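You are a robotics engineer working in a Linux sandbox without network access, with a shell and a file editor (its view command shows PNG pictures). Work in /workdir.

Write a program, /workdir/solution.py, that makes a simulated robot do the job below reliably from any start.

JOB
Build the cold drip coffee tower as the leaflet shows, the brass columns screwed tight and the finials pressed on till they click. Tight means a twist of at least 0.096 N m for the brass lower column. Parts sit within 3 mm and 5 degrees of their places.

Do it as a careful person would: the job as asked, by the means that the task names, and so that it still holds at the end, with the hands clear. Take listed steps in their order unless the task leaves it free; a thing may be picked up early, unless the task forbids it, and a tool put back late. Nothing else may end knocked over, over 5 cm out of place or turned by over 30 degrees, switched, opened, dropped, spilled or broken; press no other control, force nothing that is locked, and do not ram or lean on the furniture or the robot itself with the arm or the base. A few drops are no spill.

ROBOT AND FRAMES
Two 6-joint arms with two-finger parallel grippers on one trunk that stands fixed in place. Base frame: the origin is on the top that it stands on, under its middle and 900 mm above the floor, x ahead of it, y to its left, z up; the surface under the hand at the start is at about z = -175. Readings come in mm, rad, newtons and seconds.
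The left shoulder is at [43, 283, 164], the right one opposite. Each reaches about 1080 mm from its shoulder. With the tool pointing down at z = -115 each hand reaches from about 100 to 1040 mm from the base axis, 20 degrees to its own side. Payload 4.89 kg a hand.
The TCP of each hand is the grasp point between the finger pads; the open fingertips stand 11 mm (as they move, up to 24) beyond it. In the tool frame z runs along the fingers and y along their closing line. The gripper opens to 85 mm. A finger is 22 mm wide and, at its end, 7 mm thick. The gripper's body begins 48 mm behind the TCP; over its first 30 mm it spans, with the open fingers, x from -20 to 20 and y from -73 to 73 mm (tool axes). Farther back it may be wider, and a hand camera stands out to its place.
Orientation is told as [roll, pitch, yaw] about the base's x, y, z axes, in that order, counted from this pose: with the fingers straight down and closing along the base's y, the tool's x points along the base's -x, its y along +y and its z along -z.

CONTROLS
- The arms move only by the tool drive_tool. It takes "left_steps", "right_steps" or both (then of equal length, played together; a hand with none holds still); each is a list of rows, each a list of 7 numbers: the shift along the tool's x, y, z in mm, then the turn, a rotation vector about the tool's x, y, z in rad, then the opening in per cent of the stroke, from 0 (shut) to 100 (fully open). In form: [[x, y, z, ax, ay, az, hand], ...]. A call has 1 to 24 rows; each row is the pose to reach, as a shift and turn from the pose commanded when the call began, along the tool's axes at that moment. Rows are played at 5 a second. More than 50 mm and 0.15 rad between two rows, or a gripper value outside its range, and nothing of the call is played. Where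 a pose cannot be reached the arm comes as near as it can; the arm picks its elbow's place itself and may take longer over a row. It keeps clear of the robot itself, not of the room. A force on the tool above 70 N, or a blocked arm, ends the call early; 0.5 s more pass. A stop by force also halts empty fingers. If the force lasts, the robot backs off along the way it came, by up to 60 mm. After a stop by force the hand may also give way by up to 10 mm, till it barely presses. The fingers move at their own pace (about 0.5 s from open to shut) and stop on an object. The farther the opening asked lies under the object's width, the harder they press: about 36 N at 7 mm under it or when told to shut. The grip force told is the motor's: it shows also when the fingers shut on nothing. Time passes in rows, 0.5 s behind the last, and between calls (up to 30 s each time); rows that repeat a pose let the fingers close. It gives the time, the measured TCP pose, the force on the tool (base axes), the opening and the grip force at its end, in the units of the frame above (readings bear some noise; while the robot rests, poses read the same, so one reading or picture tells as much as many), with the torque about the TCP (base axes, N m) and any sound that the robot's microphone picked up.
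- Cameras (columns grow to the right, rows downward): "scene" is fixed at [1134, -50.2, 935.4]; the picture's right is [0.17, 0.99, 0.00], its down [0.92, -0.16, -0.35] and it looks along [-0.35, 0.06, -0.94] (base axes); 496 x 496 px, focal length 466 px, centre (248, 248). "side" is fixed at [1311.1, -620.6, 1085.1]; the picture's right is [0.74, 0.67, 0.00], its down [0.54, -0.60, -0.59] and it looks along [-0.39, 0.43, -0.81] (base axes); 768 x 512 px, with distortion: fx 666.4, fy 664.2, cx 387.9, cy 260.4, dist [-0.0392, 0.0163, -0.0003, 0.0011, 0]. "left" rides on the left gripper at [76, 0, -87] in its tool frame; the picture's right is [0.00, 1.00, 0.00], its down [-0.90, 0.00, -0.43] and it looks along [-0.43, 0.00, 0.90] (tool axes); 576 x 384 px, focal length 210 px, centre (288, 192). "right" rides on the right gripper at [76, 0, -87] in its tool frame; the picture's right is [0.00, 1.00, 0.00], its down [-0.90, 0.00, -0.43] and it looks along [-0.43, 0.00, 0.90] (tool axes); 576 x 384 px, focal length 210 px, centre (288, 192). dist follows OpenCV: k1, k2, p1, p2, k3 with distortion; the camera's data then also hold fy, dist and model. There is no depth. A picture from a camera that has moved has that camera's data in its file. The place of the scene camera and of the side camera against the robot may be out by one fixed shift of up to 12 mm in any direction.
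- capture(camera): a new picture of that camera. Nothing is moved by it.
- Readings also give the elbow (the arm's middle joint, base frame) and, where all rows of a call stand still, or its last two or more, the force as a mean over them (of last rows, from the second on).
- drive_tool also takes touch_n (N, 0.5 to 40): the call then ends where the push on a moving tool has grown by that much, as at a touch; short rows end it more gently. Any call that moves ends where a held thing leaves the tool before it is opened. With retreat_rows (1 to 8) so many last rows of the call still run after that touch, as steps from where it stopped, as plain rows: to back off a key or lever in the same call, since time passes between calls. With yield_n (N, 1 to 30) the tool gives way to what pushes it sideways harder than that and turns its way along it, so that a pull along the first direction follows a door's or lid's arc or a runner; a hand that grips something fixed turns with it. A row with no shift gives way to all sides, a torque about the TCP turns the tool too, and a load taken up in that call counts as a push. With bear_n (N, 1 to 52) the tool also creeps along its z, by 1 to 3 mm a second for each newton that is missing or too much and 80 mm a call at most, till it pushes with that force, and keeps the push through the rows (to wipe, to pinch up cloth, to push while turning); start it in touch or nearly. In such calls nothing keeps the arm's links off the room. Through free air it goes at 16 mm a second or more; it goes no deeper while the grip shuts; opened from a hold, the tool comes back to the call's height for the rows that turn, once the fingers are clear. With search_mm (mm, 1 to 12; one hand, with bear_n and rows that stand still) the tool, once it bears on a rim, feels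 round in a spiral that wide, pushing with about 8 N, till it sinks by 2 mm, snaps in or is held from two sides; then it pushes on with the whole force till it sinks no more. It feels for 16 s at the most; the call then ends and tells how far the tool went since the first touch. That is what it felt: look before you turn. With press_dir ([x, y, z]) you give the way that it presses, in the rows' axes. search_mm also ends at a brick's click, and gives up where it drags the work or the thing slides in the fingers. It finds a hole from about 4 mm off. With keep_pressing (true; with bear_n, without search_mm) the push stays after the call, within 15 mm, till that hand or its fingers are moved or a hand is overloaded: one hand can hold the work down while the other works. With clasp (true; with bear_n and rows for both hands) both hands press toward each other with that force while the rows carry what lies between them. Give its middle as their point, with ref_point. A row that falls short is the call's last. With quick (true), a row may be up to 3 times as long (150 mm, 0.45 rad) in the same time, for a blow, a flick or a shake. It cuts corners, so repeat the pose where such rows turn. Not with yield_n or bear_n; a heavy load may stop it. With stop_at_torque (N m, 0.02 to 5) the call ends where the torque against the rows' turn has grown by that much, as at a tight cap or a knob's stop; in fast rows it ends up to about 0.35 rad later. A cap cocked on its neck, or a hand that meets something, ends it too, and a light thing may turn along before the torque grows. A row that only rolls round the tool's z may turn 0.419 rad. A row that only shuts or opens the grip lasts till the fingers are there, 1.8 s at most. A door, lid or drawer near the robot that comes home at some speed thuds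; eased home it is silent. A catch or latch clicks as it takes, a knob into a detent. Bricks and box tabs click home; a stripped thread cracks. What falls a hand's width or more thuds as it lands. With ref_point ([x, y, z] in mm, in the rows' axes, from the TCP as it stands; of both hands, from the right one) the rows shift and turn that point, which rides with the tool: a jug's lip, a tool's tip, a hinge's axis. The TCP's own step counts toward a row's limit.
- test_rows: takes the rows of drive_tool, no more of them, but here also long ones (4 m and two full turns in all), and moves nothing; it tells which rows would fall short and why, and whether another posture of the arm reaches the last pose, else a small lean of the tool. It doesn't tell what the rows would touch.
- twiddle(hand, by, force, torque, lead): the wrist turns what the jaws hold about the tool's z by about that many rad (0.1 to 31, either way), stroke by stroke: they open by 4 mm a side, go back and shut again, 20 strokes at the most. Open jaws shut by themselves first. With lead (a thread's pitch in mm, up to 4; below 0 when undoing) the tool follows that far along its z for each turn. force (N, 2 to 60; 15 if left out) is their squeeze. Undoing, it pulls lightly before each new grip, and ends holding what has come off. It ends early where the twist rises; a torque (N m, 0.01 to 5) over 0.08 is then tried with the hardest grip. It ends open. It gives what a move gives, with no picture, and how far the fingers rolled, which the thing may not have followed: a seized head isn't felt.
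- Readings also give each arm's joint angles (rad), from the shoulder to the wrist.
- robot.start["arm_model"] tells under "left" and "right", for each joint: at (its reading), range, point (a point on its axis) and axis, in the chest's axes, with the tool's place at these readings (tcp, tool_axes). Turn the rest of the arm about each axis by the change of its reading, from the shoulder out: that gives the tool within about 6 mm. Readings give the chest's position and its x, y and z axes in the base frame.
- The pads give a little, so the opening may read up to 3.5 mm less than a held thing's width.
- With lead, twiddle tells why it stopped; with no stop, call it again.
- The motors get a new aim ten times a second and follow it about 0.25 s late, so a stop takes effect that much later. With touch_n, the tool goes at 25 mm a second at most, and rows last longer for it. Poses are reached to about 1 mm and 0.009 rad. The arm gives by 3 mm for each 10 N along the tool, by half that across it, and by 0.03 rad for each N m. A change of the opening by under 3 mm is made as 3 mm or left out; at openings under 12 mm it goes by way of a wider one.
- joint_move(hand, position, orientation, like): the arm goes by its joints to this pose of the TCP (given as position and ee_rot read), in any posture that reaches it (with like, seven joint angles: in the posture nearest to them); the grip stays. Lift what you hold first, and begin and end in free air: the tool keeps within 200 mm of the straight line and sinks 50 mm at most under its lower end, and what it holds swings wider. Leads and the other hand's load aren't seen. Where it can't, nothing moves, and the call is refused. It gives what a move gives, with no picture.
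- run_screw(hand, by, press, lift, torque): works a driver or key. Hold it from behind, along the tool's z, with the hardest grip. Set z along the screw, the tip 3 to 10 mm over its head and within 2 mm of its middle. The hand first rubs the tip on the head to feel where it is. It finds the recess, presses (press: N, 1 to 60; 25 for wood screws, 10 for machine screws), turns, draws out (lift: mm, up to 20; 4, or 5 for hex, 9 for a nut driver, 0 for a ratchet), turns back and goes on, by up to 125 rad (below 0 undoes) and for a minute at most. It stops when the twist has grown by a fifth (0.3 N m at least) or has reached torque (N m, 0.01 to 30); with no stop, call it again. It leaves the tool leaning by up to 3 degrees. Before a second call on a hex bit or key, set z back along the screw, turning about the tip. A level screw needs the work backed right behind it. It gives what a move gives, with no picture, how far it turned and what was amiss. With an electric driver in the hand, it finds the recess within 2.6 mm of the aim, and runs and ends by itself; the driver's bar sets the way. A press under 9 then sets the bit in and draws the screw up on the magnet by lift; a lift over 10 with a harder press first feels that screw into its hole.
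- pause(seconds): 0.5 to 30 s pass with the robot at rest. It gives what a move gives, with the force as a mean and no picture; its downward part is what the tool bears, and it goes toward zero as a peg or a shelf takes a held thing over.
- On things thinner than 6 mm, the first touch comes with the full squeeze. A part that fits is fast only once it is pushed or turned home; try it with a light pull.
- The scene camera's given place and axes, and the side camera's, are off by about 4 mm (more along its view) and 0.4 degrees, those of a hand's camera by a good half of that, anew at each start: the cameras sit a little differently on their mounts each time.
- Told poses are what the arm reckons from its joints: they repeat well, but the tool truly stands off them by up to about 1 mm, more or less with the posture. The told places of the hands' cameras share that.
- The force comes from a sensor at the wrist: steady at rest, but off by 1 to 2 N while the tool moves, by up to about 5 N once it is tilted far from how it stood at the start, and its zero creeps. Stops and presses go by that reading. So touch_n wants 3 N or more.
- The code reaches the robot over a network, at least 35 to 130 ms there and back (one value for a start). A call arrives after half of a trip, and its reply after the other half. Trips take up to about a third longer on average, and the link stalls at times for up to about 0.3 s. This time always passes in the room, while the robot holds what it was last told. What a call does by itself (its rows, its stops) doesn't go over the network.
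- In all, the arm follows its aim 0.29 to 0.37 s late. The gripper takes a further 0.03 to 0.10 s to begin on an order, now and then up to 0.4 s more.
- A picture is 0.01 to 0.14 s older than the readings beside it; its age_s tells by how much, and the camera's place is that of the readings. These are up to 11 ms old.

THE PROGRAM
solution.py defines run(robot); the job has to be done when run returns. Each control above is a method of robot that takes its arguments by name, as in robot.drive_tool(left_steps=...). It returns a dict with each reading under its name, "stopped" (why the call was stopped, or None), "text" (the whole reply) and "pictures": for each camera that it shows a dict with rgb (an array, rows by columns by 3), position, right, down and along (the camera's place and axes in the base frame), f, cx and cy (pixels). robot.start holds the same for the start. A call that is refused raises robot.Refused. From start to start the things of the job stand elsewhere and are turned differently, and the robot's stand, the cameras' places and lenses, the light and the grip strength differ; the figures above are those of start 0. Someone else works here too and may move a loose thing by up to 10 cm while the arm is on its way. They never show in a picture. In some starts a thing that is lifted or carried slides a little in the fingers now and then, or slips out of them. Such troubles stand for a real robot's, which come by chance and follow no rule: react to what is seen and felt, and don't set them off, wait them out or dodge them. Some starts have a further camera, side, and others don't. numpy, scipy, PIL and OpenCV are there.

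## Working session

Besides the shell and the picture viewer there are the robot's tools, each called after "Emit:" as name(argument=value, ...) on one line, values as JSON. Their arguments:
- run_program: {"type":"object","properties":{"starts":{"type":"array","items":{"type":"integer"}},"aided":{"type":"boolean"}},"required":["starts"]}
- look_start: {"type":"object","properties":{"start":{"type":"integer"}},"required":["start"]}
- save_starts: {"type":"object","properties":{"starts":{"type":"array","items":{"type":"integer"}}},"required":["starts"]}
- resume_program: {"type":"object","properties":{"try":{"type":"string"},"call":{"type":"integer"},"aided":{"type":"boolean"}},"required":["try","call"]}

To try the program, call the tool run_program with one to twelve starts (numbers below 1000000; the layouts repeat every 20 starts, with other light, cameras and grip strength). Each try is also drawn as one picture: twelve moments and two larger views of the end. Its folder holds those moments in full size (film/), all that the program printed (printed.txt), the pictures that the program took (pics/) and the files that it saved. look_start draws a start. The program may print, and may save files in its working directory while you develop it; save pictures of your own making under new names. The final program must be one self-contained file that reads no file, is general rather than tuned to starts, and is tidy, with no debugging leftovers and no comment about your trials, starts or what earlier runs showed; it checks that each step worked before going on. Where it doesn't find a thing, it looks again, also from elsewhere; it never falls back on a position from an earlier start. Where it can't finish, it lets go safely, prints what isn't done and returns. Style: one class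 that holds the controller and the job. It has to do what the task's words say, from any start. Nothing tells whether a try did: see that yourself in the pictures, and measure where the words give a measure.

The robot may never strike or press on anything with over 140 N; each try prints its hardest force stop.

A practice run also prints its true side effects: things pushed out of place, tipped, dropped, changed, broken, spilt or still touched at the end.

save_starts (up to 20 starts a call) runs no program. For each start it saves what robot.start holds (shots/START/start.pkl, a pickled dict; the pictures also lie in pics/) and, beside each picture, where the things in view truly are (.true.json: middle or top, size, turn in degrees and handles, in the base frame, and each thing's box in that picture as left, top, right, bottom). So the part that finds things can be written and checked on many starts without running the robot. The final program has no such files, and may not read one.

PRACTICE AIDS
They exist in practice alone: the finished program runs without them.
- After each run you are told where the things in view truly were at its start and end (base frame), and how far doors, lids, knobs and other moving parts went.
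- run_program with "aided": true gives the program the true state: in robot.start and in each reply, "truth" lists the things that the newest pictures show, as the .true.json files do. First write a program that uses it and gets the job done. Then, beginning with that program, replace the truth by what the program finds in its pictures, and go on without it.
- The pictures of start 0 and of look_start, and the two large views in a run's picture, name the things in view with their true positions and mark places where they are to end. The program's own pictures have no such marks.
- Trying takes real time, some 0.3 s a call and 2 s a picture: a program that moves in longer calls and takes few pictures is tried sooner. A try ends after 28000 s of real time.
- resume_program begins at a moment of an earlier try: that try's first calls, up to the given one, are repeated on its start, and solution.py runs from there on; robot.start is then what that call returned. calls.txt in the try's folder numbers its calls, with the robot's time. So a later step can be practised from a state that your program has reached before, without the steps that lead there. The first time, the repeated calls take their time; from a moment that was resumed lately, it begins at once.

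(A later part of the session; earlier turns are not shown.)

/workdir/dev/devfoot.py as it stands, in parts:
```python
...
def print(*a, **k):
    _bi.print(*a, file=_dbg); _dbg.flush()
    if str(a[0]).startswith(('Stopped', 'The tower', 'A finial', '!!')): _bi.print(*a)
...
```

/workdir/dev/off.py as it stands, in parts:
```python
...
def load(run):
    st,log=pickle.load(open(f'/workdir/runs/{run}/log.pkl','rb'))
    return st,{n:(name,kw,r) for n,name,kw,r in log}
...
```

Emit:
run_program(starts=[260,261,262,263,264,265,266,267,268,269,270,271])

```text
start 260: the program ran to its end; ended at 876 s after 397 calls; force stops 0; side effects: none; picture: runs/056_start260/film.png
truly, at the start (base frame, mm): coffee tower base middle [669.0, -48.0, -159.0], turned -40.0 degrees; small coffee carafe middle [641.0, 337.0, -138.0], turned 87.0 degrees; carafe funnel middle [732.0, -371.0, -161.0], turned -78.0 degrees; black upper column middle [675.0, -425.0, -122.0], turned 90.0 degrees; black upper column middle [675.0, -340.0, -122.0], turned 90.0 degrees; black upper column middle [675.0, -255.0, -122.0], turned 90.0 degrees; walnut tower shelf middle [647.0, 197.0, -155.0], turned 87.0 degrees; walnut tower shelf middle [798.0, 298.0, -155.0], turned 87.0 degrees; amber grounds cup middle [715.0, 333.0, -141.0], turned 87.0 degrees; white filter disc middle [820.0, -425.0, -155.0], turned 90.0 degrees; steel drip spreader middle [820.0, -340.0, -159.0], turned 90.0 degrees; blue water chamber middle [775.0, 159.0, -136.0], turned 87.0 degrees; red drip valve middle [848.0, 155.0, -149.0], turned 87.0 degrees; walnut chamber lid middle [820.0, -255.0, -158.0], turned 90.0 degrees; brass lower column middle [605.0, -425.0, -113.0], turned 90.0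 degrees; brass lower column middle [605.0, -340.0, -113.0], turned 90.0 degrees
truly, at the end (base frame, mm): coffee tower base middle [670.0, -47.0, -159.0], turned -40.0 degrees; small coffee carafe middle [671.0, -46.0, -122.0], turned 77.0 degrees; carafe funnel middle [671.0, -47.0, -88.0], turned -95.0 degrees; black upper column middle [691.0, -104.0, -3.0], turned 55.0 degrees; black upper column middle [611.0, -37.0, -3.0], turned 90.0 degrees; black upper column middle [708.0, -1.0, -3.0], turned 100.0 degrees; walnut tower shelf middle [656.0, -45.0, -56.0], turned 80.0 degrees; walnut tower shelf middle [655.0, -45.0, 32.0], turned 80.0 degrees; amber grounds cup middle [670.0, -49.0, -36.0], turned 88.0 degrees; white filter disc middle [670.0, -49.0, -32.0], turned 90.0 degrees; steel drip spreader middle [670.0, -48.0, -1.0], turned 90.0 degrees; blue water chamber middle [670.0, -47.0, 57.0], turned 88.0 degrees; red drip valve middle [670.0, -48.0, 62.0], turned 86.0 degrees; walnut chamber lid middle [671.0, -47.0, 99.0], turned 90.0 degrees; brass lower column middle [691.0, -104.0, -97.0], turned 97.0 degrees; brass lower column middle [611.0, -37.0, -97.0], turned 97.0 degrees
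The tower is built.

start 261: the program ran to its end; ended at 867 s after 385 calls; force stops 0; side effects: none; picture: runs/056_start261/film.png
truly, at the start (base frame, mm): coffee tower base middle [684.0, -48.0, -159.0], turned -22.0 degrees; small coffee carafe middle [611.0, 328.0, -138.0], turned 88.0 degrees; carafe funnel middle [729.0, -420.0, -161.0], turned 137.0 degrees; black upper column middle [675.0, -425.0, -122.0], turned 90.0 degrees; black upper column middle [675.0, -340.0, -122.0], turned 90.0 degrees; black upper column middle [675.0, -255.0, -122.0], turned 90.0 degrees; walnut tower shelf middle [622.0, 188.0, -155.0], turned 88.0 degrees; walnut tower shelf middle [770.0, 293.0, -155.0], turned 88.0 degrees; amber grounds cup middle [686.0, 326.0, -141.0], turned 88.0 degrees; white filter disc middle [820.0, -425.0, -155.0], turned 90.0 degrees; steel drip spreader middle [820.0, -340.0, -159.0], turned 90.0 degrees; blue water chamber middle [751.0, 154.0, -136.0], turned 88.0 degrees; red drip valve middle [824.0, 151.0, -149.0], turned 88.0 degrees; walnut chamber lid middle [820.0, -255.0, -158.0], turned 90.0 degrees; brass lower column middle [605.0, -425.0, -113.0], turned 90.0 degrees; brass lower column middle [605.0, -340.0, -113.0], turned 90.0 degrees
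truly, at the end (base frame, mm): coffee tower base middle [684.0, -48.0, -159.0], turned -23.0 degrees; small coffee carafe middle [684.0, -48.0, -122.0], turned 98.0 degrees; carafe funnel middle [683.0, -48.0, -88.0], turned 177.0 degrees; black upper column middle [720.0, -97.0, -3.0], turned 70.0 degrees; black upper column middle [625.0, -56.0, -3.0], turned 90.0 degrees; black upper column middle [707.0, 7.0, -3.0], turned 70.0 degrees; walnut tower shelf middle [669.0, -50.0, -56.0], turned 97.0 degrees; walnut tower shelf middle [670.0, -50.0, 32.0], turned 97.0 degrees; amber grounds cup middle [685.0, -49.0, -36.0], turned 89.0 degrees; white filter disc middle [685.0, -49.0, -32.0], turned 89.0 degrees; steel drip spreader middle [684.0, -49.0, -1.0], turned 90.0 degrees; blue water chamber middle [686.0, -48.0, 57.0], turned 89.0 degrees; red drip valve middle [686.0, -48.0, 62.0], turned 88.0 degrees; walnut chamber lid middle [686.0, -49.0, 99.0], turned 90.0 degrees; brass lower column middle [720.0, -96.0, -97.0], turned 96.0 degrees; brass lower column middle [624.0, -56.0, -97.0], turned 91.0 degrees
The tower is built.

start 262: the program ran to its end; ended at 883 s after 382 calls; force stops 0; side effects: none; picture: runs/056_start262/film.png
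truly, at the start (base frame, mm): coffee tower base middle [715.0, -118.0, -159.0], turned 165.0 degrees; small coffee carafe middle [648.0, 239.0, -138.0], turned 88.0 degrees; carafe funnel middle [732.0, -552.0, -161.0], turned 94.0 degrees; black upper column middle [675.0, -525.0, -122.0], turned 90.0 degrees; black upper column middle [675.0, -440.0, -122.0], turned 90.0 degrees; black upper column middle [675.0, -355.0, -122.0], turned 90.0 degrees; walnut tower shelf middle [659.0, 99.0, -155.0], turned 88.0 degrees; walnut tower shelf middle [807.0, 205.0, -155.0], turned 88.0 degrees; amber grounds cup middle [723.0, 237.0, -141.0], turned 88.0 degrees; white filter disc middle [820.0, -525.0, -155.0], turned 90.0 degrees; steel drip spreader middle [820.0, -440.0, -159.0], turned 90.0 degrees; blue water chamber middle [788.0, 65.0, -136.0], turned 88.0 degrees; red drip valve middle [861.0, 63.0, -149.0], turned 88.0 degrees; walnut chamber lid middle [820.0, -355.0, -158.0], turned 90.0 degrees; brass lower column middle [605.0, -525.0, -113.0], turned 90.0 degrees; brass lower column middle [605.0, -440.0, -113.0], turned 90.0 degrees
truly, at the end (base frame, mm): coffee tower base middle [715.0, -119.0, -159.0], turned 165.0 degrees; small coffee carafe middle [715.0, -119.0, -122.0], turned 45.0 degrees; carafe funnel middle [715.0, -120.0, -88.0], turned 86.0 degrees; black upper column middle [672.0, -77.0, -3.0], turned 79.0 degrees; black upper column middle [773.0, -104.0, -3.0], turned 79.0 degrees; black upper column middle [699.0, -177.0, -3.0], turned 80.0 degrees; walnut tower shelf middle [705.0, -108.0, -56.0], turned 45.0 degrees; walnut tower shelf middle [704.0, -108.0, 32.0], turned 45.0 degrees; amber grounds cup middle [715.0,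 -119.0, -36.0], turned 89.0 degrees; white filter disc middle [716.0, -119.0, -32.0], turned 90.0 degrees; steel drip spreader middle [715.0, -119.0, -1.0], turned 90.0 degrees; blue water chamber middle [716.0, -119.0, 57.0], turned 90.0 degrees; red drip valve middle [716.0, -119.0, 62.0], turned 88.0 degrees; walnut chamber lid middle [716.0, -120.0, 99.0], turned 90.0 degrees; brass lower column middle [673.0, -76.0, -97.0], turned 97.0 degrees; brass lower column middle [773.0, -104.0, -97.0], turned 96.0 degrees
The tower is built.

start 263: the program ran to its end; ended at 960 s after 424 calls; force stops 0; side effects: none; picture: runs/056_start263/film.png
truly, at the start (base frame, mm): coffee tower base middle [659.0, -76.0, -159.0], turned 105.0 degrees; small coffee carafe middle [650.0, 345.0, -138.0], turned 85.0 degrees; carafe funnel middle [750.0, -430.0, -161.0], turned 90.0 degrees; black upper column middle [675.0, -425.0, -122.0], turned 90.0 degrees; black upper column middle [675.0, -340.0, -122.0], turned 90.0 degrees; black upper column middle [675.0, -255.0, -122.0], turned 90.0 degrees; walnut tower shelf middle [652.0, 205.0, -155.0], turned 85.0 degrees; walnut tower shelf middle [807.0, 301.0, -155.0], turned 85.0 degrees; amber grounds cup middle [725.0, 339.0, -141.0], turned 85.0 degrees; white filter disc middle [820.0, -425.0, -155.0], turned 90.0 degrees; steel drip spreader middle [820.0, -340.0, -159.0], turned 90.0 degrees; blue water chamber middle [779.0, 163.0, -136.0], turned 85.0 degrees; red drip valve middle [852.0, 156.0, -149.0], turned 85.0 degrees; walnut chamber lid middle [820.0, -255.0, -158.0], turned 90.0 degrees; brass lower column middle [605.0, -425.0, -113.0], turned 90.0 degrees; brass lower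 column middle [605.0, -340.0, -113.0], turned 90.0 degrees
truly, at the end (base frame, mm): coffee tower base middle [665.0, -84.0, -159.0], turned 101.0 degrees; small coffee carafe middle [665.0, -85.0, -122.0], turned 95.0 degrees; carafe funnel middle [665.0, -84.0, -88.0], turned 162.0 degrees; black upper column middle [685.0, -28.0, -3.0], turned 76.0 degrees; black upper column middle [704.0, -130.0, -3.0], turned 75.0 degrees; black upper column middle [606.0, -95.0, -3.0], turned 90.0 degrees; walnut tower shelf middle [651.0, -87.0, -56.0], turned 100.0 degrees; walnut tower shelf middle [650.0, -87.0, 32.0], turned 100.0 degrees; amber grounds cup middle [666.0, -85.0, -36.0], turned 89.0 degrees; white filter disc middle [666.0, -85.0, -32.0], turned 83.0 degrees; steel drip spreader middle [666.0, -85.0, -1.0], turned 96.0 degrees; blue water chamber middle [666.0, -84.0, 57.0], turned 89.0 degrees; red drip valve middle [667.0, -84.0, 62.0], turned 83.0 degrees; walnut chamber lid middle [665.0, -85.0, 99.0], turned 90.0 degrees; brass lower column middle [685.0, -28.0, -97.0], turned 95.0 degrees; brass lower column middle [704.0, -130.0, -97.0], turned 102.0 degrees
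The tower is built.

start 264: the program ran to its end; ended at 961 s after 441 calls; force stops 0; side effects: none; picture: runs/056_start264/film.png
truly, at the start (base frame, mm): coffee tower base middle [730.0, -69.0, -159.0], turned 106.0 degrees; small coffee carafe middle [622.0, 329.0, -138.0], turned 91.0 degrees; carafe funnel middle [752.0, -451.0, -161.0], turned 75.0 degrees; black upper column middle [675.0, -425.0, -122.0], turned 90.0 degrees; black upper column middle [675.0, -340.0, -122.0], turned 90.0 degrees; black upper column middle [675.0, -255.0, -122.0], turned 90.0 degrees; walnut tower shelf middle [639.0, 189.0, -155.0], turned 91.0 degrees; walnut tower shelf middle [783.0, 301.0, -155.0], turned 91.0 degrees; amber grounds cup middle [697.0, 330.0, -141.0], turned 91.0 degrees; white filter disc middle [820.0, -425.0, -155.0], turned 90.0 degrees; steel drip spreader middle [820.0, -340.0, -159.0], turned 90.0 degrees; blue water chamber middle [770.0, 161.0, -136.0], turned 91.0 degrees; red drip valve middle [843.0, 162.0, -149.0], turned 91.0 degrees; walnut chamber lid middle [820.0, -255.0, -158.0], turned 90.0 degrees; brass lower column middle [605.0, -425.0, -113.0], turned 90.0 degrees; brass lower column middle [605.0, -340.0, -113.0], turned 90.0 degrees
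truly, at the end (base frame, mm): coffee tower base middle [731.0, -69.0, -159.0], turned 107.0 degrees; small coffee carafe middle [730.0, -69.0, -122.0], turned 104.0 degrees; carafe funnel middle [731.0, -69.0, -88.0], turned 24.0 degrees; black upper column middle [745.0, -11.0, -3.0], turned 85.0 degrees; black upper column middle [774.0, -111.0, -3.0], turned 73.0 degrees; black upper column middle [673.0, -87.0, -3.0], turned 90.0 degrees; walnut tower shelf middle [717.0, -74.0, -56.0], turned 107.0 degrees; walnut tower shelf middle [717.0, -74.0, 32.0], turned 107.0 degrees; amber grounds cup middle [732.0, -70.0, -36.0], turned 90.0 degrees; white filter disc middle [732.0, -70.0, -32.0], turned 90.0 degrees; steel drip spreader middle [732.0, -70.0, -1.0], turned 90.0 degrees; blue water chamber middle [732.0, -69.0, 57.0], turned 90.0 degrees; red drip valve middle [733.0, -69.0, 62.0], turned 92.0 degrees; walnut chamber lid middle [732.0, -69.0, 99.0], turned 90.0 degrees; brass lower column middle [745.0, -11.0, -97.0], turned 114.0 degrees; brass lower column middle [774.0, -111.0, -97.0], turned 95.0 degrees
The tower is built.

start 265: the program ran to its end; ended at 985 s after 430 calls; force stops 0; side effects: none; picture: runs/056_start265/film.png
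truly, at the start (base frame, mm): coffee tower base middle [779.0, -84.0, -159.0], turned -79.0 degrees; small coffee carafe middle [616.0, 337.0, -138.0], turned 85.0 degrees; carafe funnel middle [754.0, -431.0, -161.0], turned 92.0 degrees; black upper column middle [679.0, -429.0, -122.0], turned 92.0 degrees; black upper column middle [676.0, -344.0, -122.0], turned 92.0 degrees; black upper column middle [673.0, -259.0, -122.0], turned 92.0 degrees; walnut tower shelf middle [618.0, 196.0, -155.0], turned 85.0 degrees; walnut tower shelf middle [772.0, 293.0, -155.0], turned 85.0 degrees; amber grounds cup middle [691.0, 330.0, -141.0], turned 85.0 degrees; white filter disc middle [824.0, -424.0, -155.0], turned 92.0 degrees; steel drip spreader middle [821.0, -339.0, -159.0], turned 92.0 degrees; blue water chamber middle [745.0, 154.0, -136.0], turned 85.0 degrees; red drip valve middle [818.0, 148.0, -149.0], turned 85.0 degrees; walnut chamber lid middle [818.0, -254.0, -158.0], turned 92.0 degrees; brass lower column middle [609.0, -431.0, -113.0], turned 92.0 degrees; brass lower column middle [606.0, -346.0, -113.0], turned 92.0 degrees
truly, at the end (base frame, mm): coffee tower base middle [779.0, -84.0, -159.0], turned -80.0 degrees; small coffee carafe middle [779.0, -84.0, -122.0], turned 96.0 degrees; carafe funnel middle [779.0, -84.0, -88.0], turned 160.0 degrees; black upper column middle [758.0, -140.0, -3.0], turned 132.0 degrees; black upper column middle [741.0, -37.0, -3.0], turned 72.0 degrees; black upper column middle [838.0, -73.0, -3.0], turned 93.0 degrees; walnut tower shelf middle [768.0, -72.0, -56.0], turned 40.0 degrees; walnut tower shelf middle [769.0, -72.0, 32.0], turned 40.0 degrees; amber grounds cup middle [777.0, -85.0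, -36.0], turned 71.0 degrees; white filter disc middle [777.0, -84.0, -32.0], turned 69.0 degrees; steel drip spreader middle [777.0, -85.0, -1.0], turned 12.0 degrees; blue water chamber middle [779.0, -84.0, 57.0], turned 85.0 degrees; red drip valve middle [780.0, -84.0, 62.0], turned 83.0 degrees; walnut chamber lid middle [779.0, -84.0, 99.0], turned 92.0 degrees; brass lower column middle [758.0, -140.0, -97.0], turned 103.0 degrees; brass lower column middle [740.0, -38.0, -97.0], turned 101.0 degrees
The tower is built.

start 266: the program ran to its end; ended at 957 s after 403 calls; force stops 0; side effects: none; picture: runs/056_start266/film.png
truly, at the start (base frame, mm): coffee tower base middle [757.0, -57.0, -159.0], turned 127.0 degrees; small coffee carafe middle [617.0, 346.0, -138.0], turned 90.0 degrees; carafe funnel middle [728.0, -373.0, -161.0], turned 120.0 degrees; black upper column middle [675.0, -425.0, -122.0], turned 90.0 degrees; black upper column middle [675.0, -340.0, -122.0], turned 90.0 degrees; black upper column middle [675.0, -255.0, -122.0], turned 90.0 degrees; walnut tower shelf middle [632.0, 206.0, -155.0], turned 90.0 degrees; walnut tower shelf middle [777.0, 315.0, -155.0], turned 90.0 degrees; amber grounds cup middle [692.0, 345.0, -141.0], turned 90.0 degrees; white filter disc middle [820.0, -425.0, -155.0], turned 90.0 degrees; steel drip spreader middle [820.0, -340.0, -159.0], turned 90.0 degrees; blue water chamber middle [762.0, 175.0, -136.0], turned 90.0 degrees; red drip valve middle [835.0, 175.0, -149.0], turned 90.0 degrees; walnut chamber lid middle [820.0, -255.0, -158.0], turned 90.0 degrees; brass lower column middle [605.0, -425.0, -113.0], turned 90.0 degrees; brass lower column middle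 [605.0, -340.0, -113.0], turned 90.0 degrees
truly, at the end (base frame, mm): coffee tower base middle [757.0, -56.0, -159.0], turned 127.0 degrees; small coffee carafe middle [758.0, -55.0, -122.0], turned 65.0 degrees; carafe funnel middle [758.0, -56.0, -88.0], turned 91.0 degrees; black upper column middle [750.0, 4.0, -3.0], turned 90.0 degrees; black upper column middle [813.0, -80.0, -3.0], turned 90.0 degrees; black upper column middle [709.0, -92.0, -3.0], turned 95.0 degrees; walnut tower shelf middle [756.0, -41.0, -56.0], turned 6.0 degrees; walnut tower shelf middle [756.0, -41.0, 32.0], turned 7.0 degrees; amber grounds cup middle [758.0, -58.0, -36.0], turned 89.0 degrees; white filter disc middle [758.0, -58.0, -32.0], turned 81.0 degrees; steel drip spreader middle [758.0, -57.0, -1.0], turned 90.0 degrees; blue water chamber middle [759.0, -57.0, 57.0], turned 90.0 degrees; red drip valve middle [759.0, -57.0, 62.0], turned 90.0 degrees; walnut chamber lid middle [758.0, -57.0, 99.0], turned 93.0 degrees; brass lower column middle [750.0, 3.0, -97.0], turned 95.0 degrees; brass lower column middle [812.0, -80.0, -97.0], turned 96.0 degrees
The tower is built.

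start 267: the program ran to its end; ended at 872 s after 385 calls; force stops 0; side effects: none; picture: runs/056_start267/film.png
truly, at the start (base frame, mm): coffee tower base middle [748.0, -53.0, -159.0], turned 54.0 degrees; small coffee carafe middle [632.0, 343.0, -138.0], turned 90.0 degrees; carafe funnel middle [743.0, -451.0, -161.0], turned 151.0 degrees; black upper column middle [675.0, -425.0, -122.0], turned 90.0 degrees; black upper column middle [675.0, -340.0, -122.0], turned 90.0 degrees; black upper column middle [675.0, -255.0, -122.0], turned 90.0 degrees; walnut tower shelf middle [647.0, 203.0, -155.0], turned 90.0 degrees; walnut tower shelf middle [792.0, 313.0, -155.0], turned 90.0 degrees; amber grounds cup middle [707.0, 343.0, -141.0], turned 90.0 degrees; white filter disc middle [820.0, -425.0, -155.0], turned 90.0 degrees; steel drip spreader middle [820.0, -340.0, -159.0], turned 90.0 degrees; blue water chamber middle [777.0, 173.0, -136.0], turned 90.0 degrees; red drip valve middle [850.0, 173.0, -149.0], turned 90.0 degrees; walnut chamber lid middle [820.0, -255.0, -158.0], turned 90.0 degrees; brass lower column middle [605.0, -425.0, -113.0], turned 90.0 degrees; brass lower column middle [605.0, -340.0, -113.0], turned 90.0 degrees
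truly, at the end (base frame, mm): coffee tower base middle [748.0, -54.0, -159.0], turned 54.0 degrees; small coffee carafe middle [747.0, -54.0, -122.0], turned 110.0 degrees; carafe funnel middle [748.0, -54.0, -88.0], turned 112.0 degrees; black upper column middle [803.0, -30.0, -3.0], turned 89.0 degrees; black upper column middle [742.0, -114.0, -3.0], turned 85.0 degrees; black upper column middle [699.0, -19.0, -3.0], turned 85.0 degrees; walnut tower shelf middle [746.0, -69.0, -56.0], turned 174.0 degrees; walnut tower shelf middle [747.0, -69.0, 32.0], turned 174.0 degrees; amber grounds cup middle [749.0, -54.0, -36.0], turned 89.0 degrees; white filter disc middle [749.0, -54.0, -32.0], turned 84.0 degrees; steel drip spreader middle [748.0, -54.0, -1.0], turned 84.0 degrees; blue water chamber middle [749.0, -53.0, 57.0], turned 90.0 degrees; red drip valve middle [749.0, -53.0, 62.0], turned 90.0 degrees; walnut chamber lid middle [749.0, -54.0, 99.0], turned 89.0 degrees; brass lower column middle [803.0, -30.0, -97.0], turned 95.0 degrees; brass lower column middle [742.0, -114.0, -97.0], turned 97.0 degrees
The tower is built.

start 268: the program ran to its end; ended at 944 s after 395 calls; force stops 0; side effects: none; picture: runs/056_start268/film.png
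truly, at the start (base frame, mm): coffee tower base middle [672.0, -100.0, -159.0], turned -54.0 degrees; small coffee carafe middle [621.0, 285.0, -138.0], turned 92.0 degrees; carafe funnel middle [754.0, -483.0, -161.0], turned 92.0 degrees; black upper column middle [679.0, -481.0, -122.0], turned 92.0 degrees; black upper column middle [676.0, -396.0, -122.0], turned 92.0 degrees; black upper column middle [672.0, -311.0, -122.0], turned 92.0 degrees; walnut tower shelf middle [641.0, 146.0, -155.0], turned 92.0 degrees; walnut tower shelf middle [781.0, 261.0, -155.0], turned 92.0 degrees; amber grounds cup middle [696.0, 288.0, -141.0], turned 92.0 degrees; white filter disc middle [824.0, -475.0, -155.0], turned 92.0 degrees; steel drip spreader middle [821.0, -390.0, -159.0], turned 92.0 degrees; blue water chamber middle [772.0, 121.0, -136.0], turned 92.0 degrees; red drip valve middle [845.0, 124.0, -149.0], turned 92.0 degrees; walnut chamber lid middle [817.0, -305.0, -158.0], turned 92.0 degrees; brass lower column middle [609.0, -484.0, -113.0], turned 92.0 degrees; brass lower column middle [606.0, -399.0, -113.0], turned 92.0 degrees
truly, at the end (base frame, mm): coffee tower base middle [673.0, -100.0, -159.0], turned -54.0 degrees; small coffee carafe middle [672.0, -99.0, -122.0], turned 74.0 degrees; carafe funnel middle [672.0, -100.0, -88.0], turned 173.0 degrees; black upper column middle [679.0, -160.0, -3.0], turned 93.0 degrees; black upper column middle [618.0, -75.0, -3.0], turned 92.0 degrees; black upper column middle [721.0, -64.0, -3.0], turned 93.0 degrees; walnut tower shelf middle [659.0, -94.0, -56.0], turned 66.0 degrees; walnut tower shelf middle [659.0, -93.0, 32.0], turned 66.0 degrees; amber grounds cup middle [674.0,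 -99.0, -36.0], turned 91.0 degrees; white filter disc middle [674.0, -99.0, -32.0], turned 95.0 degrees; steel drip spreader middle [673.0, -99.0, -1.0], turned 96.0 degrees; blue water chamber middle [673.0, -99.0, 57.0], turned 91.0 degrees; red drip valve middle [673.0, -99.0, 62.0], turned 92.0 degrees; walnut chamber lid middle [673.0, -99.0, 99.0], turned 92.0 degrees; brass lower column middle [679.0, -160.0, -97.0], turned 98.0 degrees; brass lower column middle [618.0, -75.0, -97.0], turned 100.0 degrees
The tower is built.

start 269: the program ran to its end; ended at 1477 s after 545 calls; force stops 0; side effects: none; picture: runs/056_start269/film.png
truly, at the start (base frame, mm): coffee tower base middle [708.0, -86.0, -159.0], turned -97.0 degrees; small coffee carafe middle [636.0, 275.0, -138.0], turned 95.0 degrees; carafe funnel middle [745.0, -451.0, -161.0], turned 100.0 degrees; black upper column middle [675.0, -475.0, -122.0], turned 90.0 degrees; black upper column middle [675.0, -390.0, -122.0], turned 90.0 degrees; black upper column middle [675.0, -305.0, -122.0], turned 90.0 degrees; walnut tower shelf middle [663.0, 137.0, -155.0], turned 95.0 degrees; walnut tower shelf middle [797.0, 259.0, -155.0], turned 95.0 degrees; amber grounds cup middle [710.0, 282.0, -141.0], turned 95.0 degrees; white filter disc middle [820.0, -475.0, -155.0], turned 90.0 degrees; steel drip spreader middle [820.0, -390.0, -159.0], turned 90.0 degrees; blue water chamber middle [795.0, 119.0, -136.0], turned 95.0 degrees; red drip valve middle [868.0, 125.0, -149.0], turned 95.0 degrees; walnut chamber lid middle [820.0, -305.0, -158.0], turned 90.0 degrees; brass lower column middle [605.0, -475.0, -113.0], turned 90.0 degrees; brass lower column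 middle [605.0, -390.0, -113.0], turned 90.0 degrees
truly, at the end (base frame, mm): coffee tower base middle [708.0, -85.0, -159.0], turned -97.0 degrees; small coffee carafe middle [708.0, -85.0, -122.0], turned 86.0 degrees; carafe funnel middle [708.0, -86.0, -88.0], turned 107.0 degrees; black upper column middle [672.0, -133.0, -3.0], turned 106.0 degrees; black upper column middle [685.0, -30.0, -3.0], turned 107.0 degrees; black upper column middle [767.0, -93.0, -3.0], turned 91.0 degrees; walnut tower shelf middle [699.0, -98.0, -56.0], turned 142.0 degrees; walnut tower shelf middle [702.0, -72.0, 32.0], turned -157.0 degrees; amber grounds cup middle [708.0, -86.0, -36.0], turned 94.0 degrees; white filter disc middle [708.0, -86.0, -32.0], turned 89.0 degrees; steel drip spreader middle [708.0, -86.0, -1.0], turned 90.0 degrees; blue water chamber middle [708.0, -85.0, 57.0], turned 94.0 degrees; red drip valve middle [709.0, -85.0, 62.0], turned 96.0 degrees; walnut chamber lid middle [708.0, -85.0, 99.0], turned 95.0 degrees; brass lower column middle [672.0, -133.0, -97.0], turned 96.0 degrees; brass lower column middle [685.0, -30.0, -97.0], turned 96.0 degrees
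The tower is built.

start 270: the program ran to its end; ended at 894 s after 381 calls; force stops 0; side effects: none; picture: runs/056_start270/film.png
truly, at the start (base frame, mm): coffee tower base middle [713.0, -51.0, -159.0], turned 41.0 degrees; small coffee carafe middle [623.0, 324.0, -138.0], turned 93.0 degrees; carafe funnel middle [750.0, -430.0, -161.0], turned 90.0 degrees; black upper column middle [675.0, -425.0, -122.0], turned 90.0 degrees; black upper column middle [675.0, -340.0, -122.0], turned 90.0 degrees; black upper column middle [675.0, -255.0, -122.0], turned 90.0 degrees; walnut tower shelf middle [645.0, 185.0, -155.0], turned 93.0 degrees; walnut tower shelf middle [784.0, 302.0, -155.0], turned 93.0 degrees; amber grounds cup middle [698.0, 328.0, -141.0], turned 93.0 degrees; white filter disc middle [820.0, -425.0, -155.0], turned 90.0 degrees; steel drip spreader middle [820.0, -340.0, -159.0], turned 90.0 degrees; blue water chamber middle [776.0, 161.0, -136.0], turned 93.0 degrees; red drip valve middle [849.0, 165.0, -149.0], turned 93.0 degrees; walnut chamber lid middle [820.0, -255.0, -158.0], turned 90.0 degrees; brass lower column middle [605.0, -425.0, -113.0], turned 90.0 degrees; brass lower column middle [605.0, -340.0, -113.0], turned 90.0 degrees
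truly, at the end (base frame, mm): coffee tower base middle [712.0, -50.0, -159.0], turned 40.0 degrees; small coffee carafe middle [712.0, -50.0, -122.0], turned 102.0 degrees; carafe funnel middle [712.0, -50.0, -88.0], turned 162.0 degrees; black upper column middle [771.0, -39.0, -3.0], turned 97.0 degrees; black upper column middle [692.0, -107.0, -3.0], turned 75.0 degrees; black upper column middle [673.0, -4.0, -3.0], turned 75.0 degrees; walnut tower shelf middle [707.0, -64.0, -56.0], turned 161.0 degrees; walnut tower shelf middle [707.0, -64.0, 32.0], turned 160.0 degrees; amber grounds cup middle [712.0, -49.0, -36.0], turned 92.0 degrees; white filter disc middle [712.0, -49.0, -32.0], turned 86.0 degrees; steel drip spreader middle [711.0, -50.0, -1.0], turned 90.0 degrees; blue water chamber middle [711.0, -49.0, 57.0], turned 92.0 degrees; red drip valve middle [712.0, -49.0, 62.0], turned 93.0 degrees; walnut chamber lid middle [711.0, -49.0, 99.0], turned 90.0 degrees; brass lower column middle [771.0, -39.0, -97.0], turned 98.0 degrees; brass lower column middle [692.0, -106.0, -97.0], turned 96.0 degrees
The tower is built.

start 271: the program ran to its end; ended at 945 s after 415 calls; force stops 0; side effects: none; picture: runs/056_start271/film.png
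truly, at the start (base frame, mm): coffee tower base middle [775.0, -89.0, -159.0], turned 112.0 degrees; small coffee carafe middle [618.0, 281.0, -138.0], turned 86.0 degrees; carafe funnel middle [725.0, -457.0, -161.0], turned 95.0 degrees; black upper column middle [675.0, -475.0, -122.0], turned 90.0 degrees; black upper column middle [675.0, -390.0, -122.0], turned 90.0 degrees; black upper column middle [675.0, -305.0, -122.0], turned 90.0 degrees; walnut tower shelf middle [623.0, 140.0, -155.0], turned 86.0 degrees; walnut tower shelf middle [775.0, 241.0, -155.0], turned 86.0 degrees; amber grounds cup middle [692.0, 276.0, -141.0], turned 86.0 degrees; white filter disc middle [820.0, -475.0, -155.0], turned 90.0 degrees; steel drip spreader middle [820.0, -390.0, -159.0], turned 90.0 degrees; blue water chamber middle [751.0, 102.0, -136.0], turned 86.0 degrees; red drip valve middle [824.0, 97.0, -149.0], turned 86.0 degrees; walnut chamber lid middle [820.0, -305.0, -158.0], turned 90.0 degrees; brass lower column middle [605.0, -475.0, -113.0], turned 90.0 degrees; brass lower column middle [605.0, -390.0, -113.0], turned 90.0 degrees
truly, at the end (base frame, mm): coffee tower base middle [775.0, -89.0, -159.0], turned 113.0 degrees; small coffee carafe middle [775.0, -89.0, -122.0], turned 108.0 degrees; carafe funnel middle [775.0, -90.0, -88.0], turned 72.0 degrees; black upper column middle [783.0, -30.0, -3.0], turned 85.0 degrees; black upper column middle [822.0, -126.0, -3.0], turned 85.0 degrees; black upper column middle [720.0, -112.0, -3.0], turned 91.0 degrees; walnut tower shelf middle [761.0, -95.0, -56.0], turned 113.0 degrees; walnut tower shelf middle [761.0, -96.0, 32.0], turned 113.0 degrees; amber grounds cup middle [775.0, -90.0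, -36.0], turned 87.0 degrees; white filter disc middle [775.0, -90.0, -32.0], turned 97.0 degrees; steel drip spreader middle [775.0, -89.0, -1.0], turned 89.0 degrees; blue water chamber middle [776.0, -89.0, 57.0], turned 87.0 degrees; red drip valve middle [776.0, -89.0, 62.0], turned 86.0 degrees; walnut chamber lid middle [775.0, -89.0, 99.0], turned 90.0 degrees; brass lower column middle [783.0, -30.0, -97.0], turned 93.0 degrees; brass lower column middle [823.0, -126.0, -97.0], turned 97.0 degrees
The tower is built.
```

```bash
cd /workdir && cat /tmp/mont.py; cat dev/fin.py; ls runs/056_start269 runs/056_start269/pics | head -30; for s in $(seq 260 271); do echo $s $(ls runs/056_start$s/pics/*.png | wc -l) $(ls runs/056_start$s/pics/*.png | tail -1) $(grep -c twiddle runs/056_start$s/calls.txt); done
python3 - <<'EOF'
import cv2, glob, numpy as np
ims=[]
for s in range(260,272):
    f=sorted(glob.glob(f'/workdir/runs/056_start{s}/pics/*.png'))[-1]
    im=cv2.resize(cv2.imread(f)[110:300,193:383],None,fx=2,fy=2,interpolation=cv2.INTER_CUBIC)
    cv2.putText(im,str(s),(5,22),0,0.8,(0,255,255),2); ims.append(im)
cv2.imwrite('/tmp/ends.png',np.vstack([np.hstack(ims[k:k+4]) for k in (0,4,8)]))
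EOF
```

```text
import sys,glob,os,cv2,numpy as np
run,a,b,out=sys.argv[1],int(sys.argv[2]),int(sys.argv[3]),sys.argv[4]
fs=[f for f in sorted(glob.glob(f'/workdir/runs/{run}/pics/*.png')) if a<=int(os.path.basename(f).split('_')[0])<=b]
ims=[]
for f in fs:
    im=cv2.imread(f)
    if im.shape[:2]!=(384,576): continue
    im=im[40:384,108:468].copy()
    cv2.putText(im,os.path.basename(f)[:-4],(4,16),0,0.55,(0,255,255),2)
    ims.append(im)
n=4
while len(ims)%n: ims.append(np.zeros_like(ims[0]))
cv2.imwrite(out,np.vstack([np.hstack(ims[i:i+n]) for i in range(0,len(ims),n)]))
print(len(fs))
"""offline helpers for runs of final builds"""
exec(open('/workdir/dev/off.py').read())
import json, glob, os
def pic(run,n):
    f=glob.glob(f'/workdir/runs/{run}/pics/{n:03d}_*.png')[0]
    d=json.load(open(f[:-4]+'.json')); d['rgb']=cv2.imread(f)[...,::-1].copy(); return d, f.split('_')[-1][:-4]
def nums(run): return sorted({int(os.path.basename(f).split('_')[0]) for f in glob.glob(f'/workdir/runs/{run}/pics/*.png')})
def fview(run,n,mount=None,width=85):
    d,hand=pic(run,n)
    v=make_view(d,np.zeros(6) if mount is None else mount[hand]); v.R=v.told_axes.T@LENS_AXES; v.p=v.told_eye-v.R@LENS; v.rgb=d['rgb']; v.hand=hand; v.place=v.eye+[50,0,0]
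    for low,high in finger_boxes(width): cover(v,grid(*zip(low,high))@v.R.T+v.p)
    return v
class Fake:
    Refused=RuntimeError
    start={h+k:v for h in SIDE for k,v in (('_position',[620,600*SIDE[h],130]),('_ee_rot',[0,0,0]))}
def rebuild(run,upto,seen):
    b=TowerBuilder(Fake()); N=nums(run)
    lf=find_leaflet([make_view(pic_) for pic_ in [dict(json.load(open(f[:-4]+'.json')),rgb=cv2.imread(f)[...,::-1].copy()) for f in sorted(glob.glob(f'/workdir/runs/{run}/pics/*_scene.png'))]])
    b.fixtures=np.vstack([b.fixtures,posts_at(lf,LEAFLET_POSTS)])
    for hand,ns in (('right',N[2:8]),('left',N[8:14])):
        vs=[fview(run,n) for n in ns[:5]]; base=standing(vs[0],'base',b.table_z,3)[0]
        mount,base,share=fit_mount(vs,base)
        if not b.tower: b.table_z=base.p[2]
        base.p[2]=b.table_z; b.mount[hand],b.tower[0]=mount,base
        v=fview(run,ns[5],b.mount); tray=find_tray(v,TRAY_COLOURS[hand],b.table_z)
        b.fixtures=np.vstack([b.fixtures,posts_at(tray,np.vstack([TRAY_POSTS,BASKET_POSTS]) if hand=='right' else TRAY_POSTS)])
        b.take_stock(v,[k for k,h in HANDLING.items() if h.hand==hand])
    return b
def restore(run,f,upto,seen,order=None):
    b=TowerBuilder(Fake()); vars(b).update(pickle.load(open(f,'rb')))
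    for t in b.things(): t.shape=SHAPES[t.kind]
    for step in STEPS[:upto]:
        b.tower[step.number]=b.seat(step)
        c=[i for i in b.loose if i.kind==step.kind]
        b.loose=without(b.loose,min(c,key=lambda i:level_distance(i.p,b.tower[0].p)))
    v=fview(run,seen,b.mount); b.follow_tower(v)
    return b
runs/056_start269:
calls.txt
film
film.png
pics
printed.txt
solution.py

runs/056_start269/pics:
000_left.json
000_left.png
000_right.json
000_right.png
000_scene.json
000_scene.png
000_side.json
000_side.png
003_scene.json
003_scene.png
006_right.json
006_right.png
008_right.json
008_right.png
011_right.json
011_right.png
014_right.json
014_right.png
016_right.json
016_right.png
019_right.json
260 94 runs/056_start260/pics/432_right.png 6
261 93 runs/056_start261/pics/419_right.png 6
262 93 runs/056_start262/pics/417_right.png 6
263 104 runs/056_start263/pics/461_right.png 6
264 108 runs/056_start264/pics/478_right.png 6
265 109 runs/056_start265/pics/467_right.png 6
266 101 runs/056_start266/pics/439_right.png 6
267 93 runs/056_start267/pics/420_right.png 6
268 100 runs/056_start268/pics/430_right.png 6
269 157 runs/056_start269/pics/587_right.png 6
270 93 runs/056_start270/pics/415_right.png 6
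271 101 runs/056_start271/pics/451_right.png 6
```

View /tmp/ends.png

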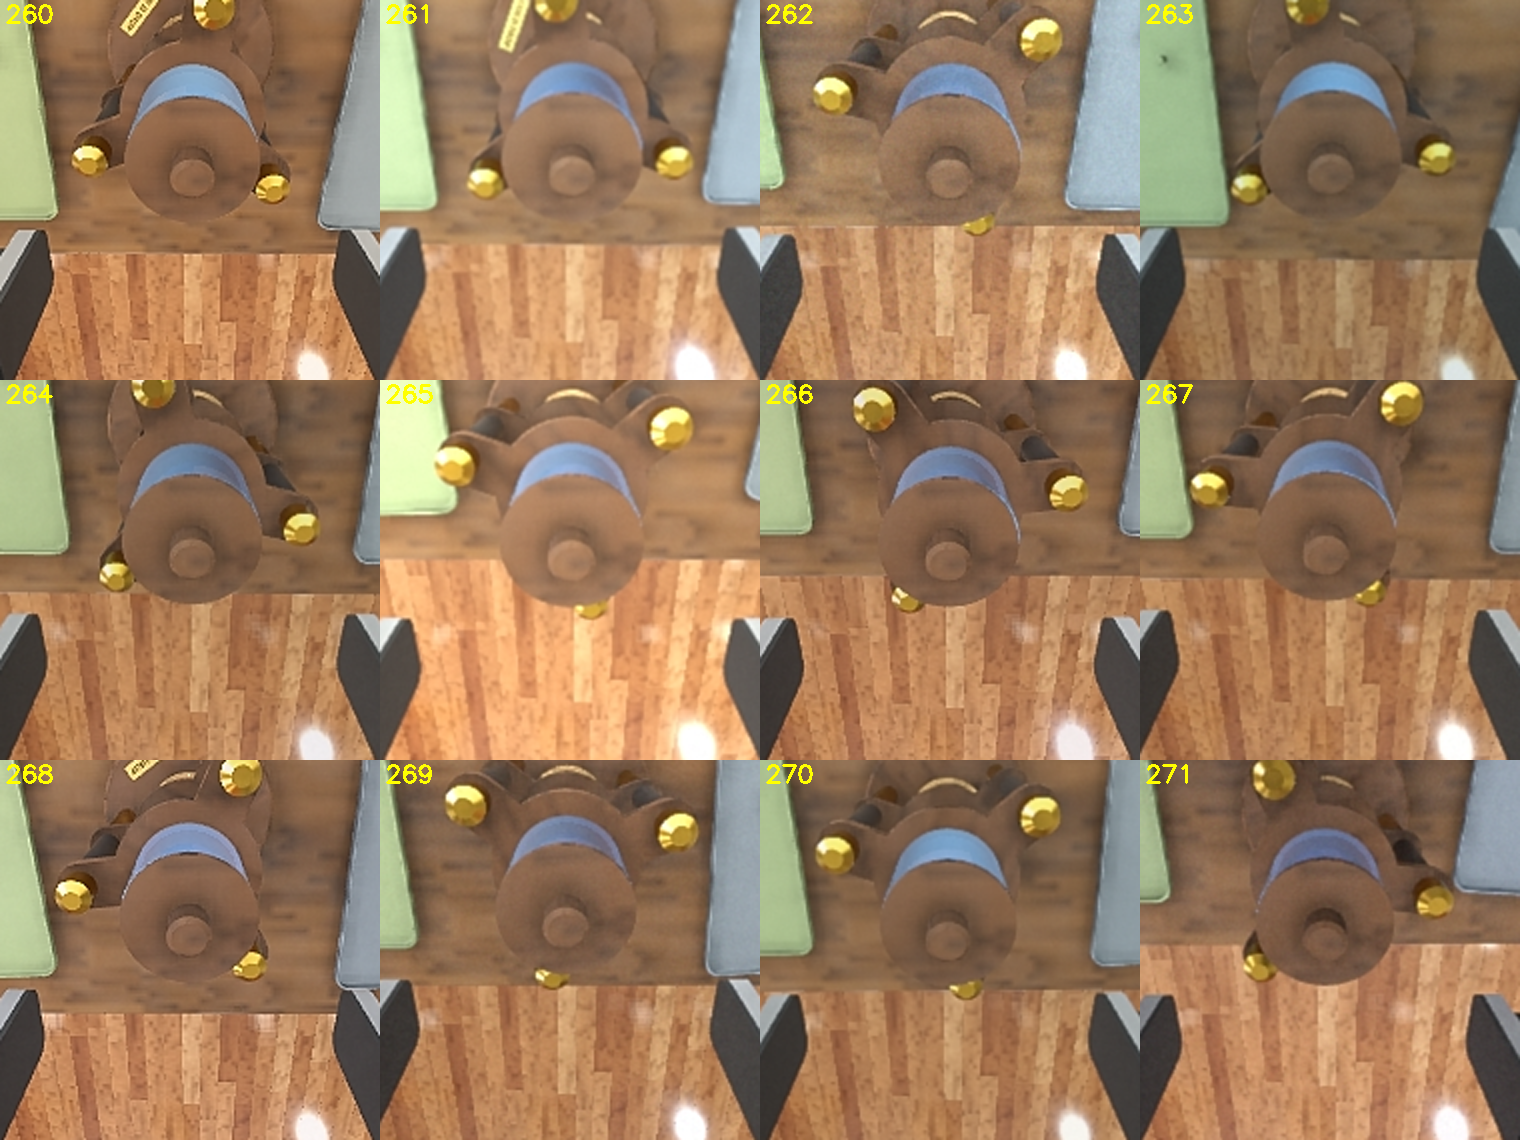

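```bash
cd /workdir && cat > /tmp/epi.py <<'EOF'
import cv2, glob, json, os, numpy as np
def pics(s):
    out=[]
    for f in sorted(glob.glob(f'/workdir/runs/056_start{s}/pics/*.png')):
        b=os.path.basename(f)[:-4]; n,c=b.split('_')
        if int(n)==0 or c not in('left','right'): continue
        d=json.load(open(f[:-4]+'.json')); out.append((int(n),c,np.round(d['position']).astype(int).tolist(),f))
    return out
if __name__=='__main__':
  for s in range(260,272):
    P=pics(s)
    # runs of the same hand
    seq=[];
    for n,c,p,f in P:
        if seq and seq[-1][0]==c: seq[-1][2]+=1; seq[-1][3]=n
        else: seq.append([c,n,1,n])
    print(s,' '.join(f'{c[0]}{k}({a}-{b})' for c,a,k,b in seq))
    print('    overlooks',[(n,c[0],p) for n,c,p,f in P[12:] if abs(p[2]-165)<4])
EOF
python3 /tmp/epi.py
```

```text
260 r6(7-20) l6(24-37) r12(41-108) l4(111-126) r4(129-144) l9(148-195) r20(198-280) l4(283-298) r12(301-380) l8(384-415) r4(418-432)
    overlooks [(205, 'r', [595, -49, 168])]
261 r6(6-19) l6(23-36) r12(40-107) l4(110-125) r4(128-143) l8(147-178) r20(181-263) l4(267-281) r12(284-367) l8(370-401) r4(405-419)
    overlooks [(189, 'r', [609, -47, 166])]
262 r6(7-20) l6(24-37) r12(41-108) l4(111-126) r4(129-144) l8(148-179) r20(182-265) l4(268-282) r12(286-365) l8(369-400) r4(403-417)
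    overlooks [(190, 'r', [640, -118, 166])]
263 r6(6-19) l6(23-36) r16(40-132) l4(135-150) r4(153-168) l8(171-203) r27(206-310) l4(313-327) r12(331-409) l8(412-443) r4(446-461)
    overlooks [(208, 'r', [769, -428, 166]), (228, 'r', [590, -86, 168])]
264 r6(7-20) l6(24-37) r19(41-125) l12(128-167) r4(171-185) l8(189-232) r20(236-323) l4(326-341) r12(344-427) l8(430-461) r4(464-478)
    overlooks [(139, 'l', [571, 330, 166]), (243, 'r', [655, -71, 168])]
265 r6(7-20) l6(24-37) r13(41-115) l4(118-133) r4(136-151) l8(154-186) r35(189-317) l4(320-334) r12(338-416) l8(419-450) r4(453-467)
    overlooks [(196, 'r', [702, -85, 166]), (254, 'r', [728, -85, 165])]
266 r6(6-19) l6(23-36) r13(40-114) l4(117-132) r4(135-150) l8(154-185) r20(188-270) l4(274-288) r12(291-372) l8(375-406) r11(409-439)
    overlooks [(196, 'r', [682, -57, 168]), (412, 'r', [768, -254, 167])]
267 r6(7-20) l6(24-37) r12(41-108) l4(111-126) r4(129-144) l8(148-179) r20(182-264) l4(268-282) r12(285-368) l8(371-402) r4(405-420)
    overlooks [(190, 'r', [673, -52, 166])]
268 r6(7-20) l6(24-37) r12(41-108) l11(111-141) r4(145-160) l8(163-194) r20(198-279) l4(282-297) r12(300-379) l8(382-413) r4(416-430)
    overlooks [(113, 'l', [571, 285, 166]), (205, 'r', [598, -100, 168])]
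269 r7(6-21) l6(25-38) r12(42-109) l4(112-127) r4(130-145) l8(149-180) r20(183-272) l23(275-328) r11(331-352) l33(356-451) r12(454-535) l8(538-569) r4(572-587)
    overlooks [(38, 'l', [660, 311, 164]), (191, 'r', [633, -86, 167]), (296, 'l', [669, -112, 165]), (303, 'l', [640, -49, 165]), (305, 'l', [684, -151, 165]), (331, 'r', [730, -110, 165]), (366, 'l', [489, -108, 167]), (399, 'l', [444, -182, 164]), (421, 'l', [480, -120, 166]), (426, 'l', [395, 92, 166]), (432, 'l', [596, -146, 167])]
270 r6(6-19) l6(23-36) r12(40-107) l4(110-125) r4(128-143) l8(147-178) r20(181-263) l4(267-281) r12(284-363) l8(366-397) r4(401-415)
    overlooks [(189, 'r', [636, -50, 167])]
271 r6(7-20) l6(24-37) r13(41-115) l11(118-148) r4(152-166) l8(170-212) r20(216-297) l4(300-315) r12(318-400) l8(403-434) r4(437-451)
    overlooks [(120, 'l', [567, 281, 165]), (223, 'r', [699, -88, 166])]
```

```bash
cd /workdir && cat > /tmp/epi2.py <<'EOF'
exec(open('/tmp/epi.py').read().split("if __name__")[0])
import sys
def sheet(spec,out,n=7):
    ims=[]
    for s,a,b in spec:
        for k,c,p,f in pics(s):
            if a<=k<=b:
                im=cv2.resize(cv2.imread(f)[50:350,138:438],(230,230),interpolation=cv2.INTER_AREA)
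                cv2.putText(im,f'{s}:{k}{c[0]}',(3,14),0,0.5,(0,255,255),2); ims.append(im)
    while len(ims)%n: ims.append(np.zeros_like(ims[0]))
    cv2.imwrite(out,np.vstack([np.hstack(ims[i:i+n]) for i in range(0,len(ims),n)]))
sheet([(260,148,180),(263,40,132),(263,206,224),(265,41,70),(271,41,70)],'/tmp/a.png')
sheet([(264,41,167),(264,189,215),(271,170,196)],'/tmp/b.png')
sheet([(265,70,115),(265,215,290),(266,40,114),(266,409,414),(268,111,116),(271,118,123)],'/tmp/c.png',8)
sheet([(269,275,451)],'/tmp/d.png',9)
EOF
python3 /tmp/epi2.py
```

```text
(no output)
```

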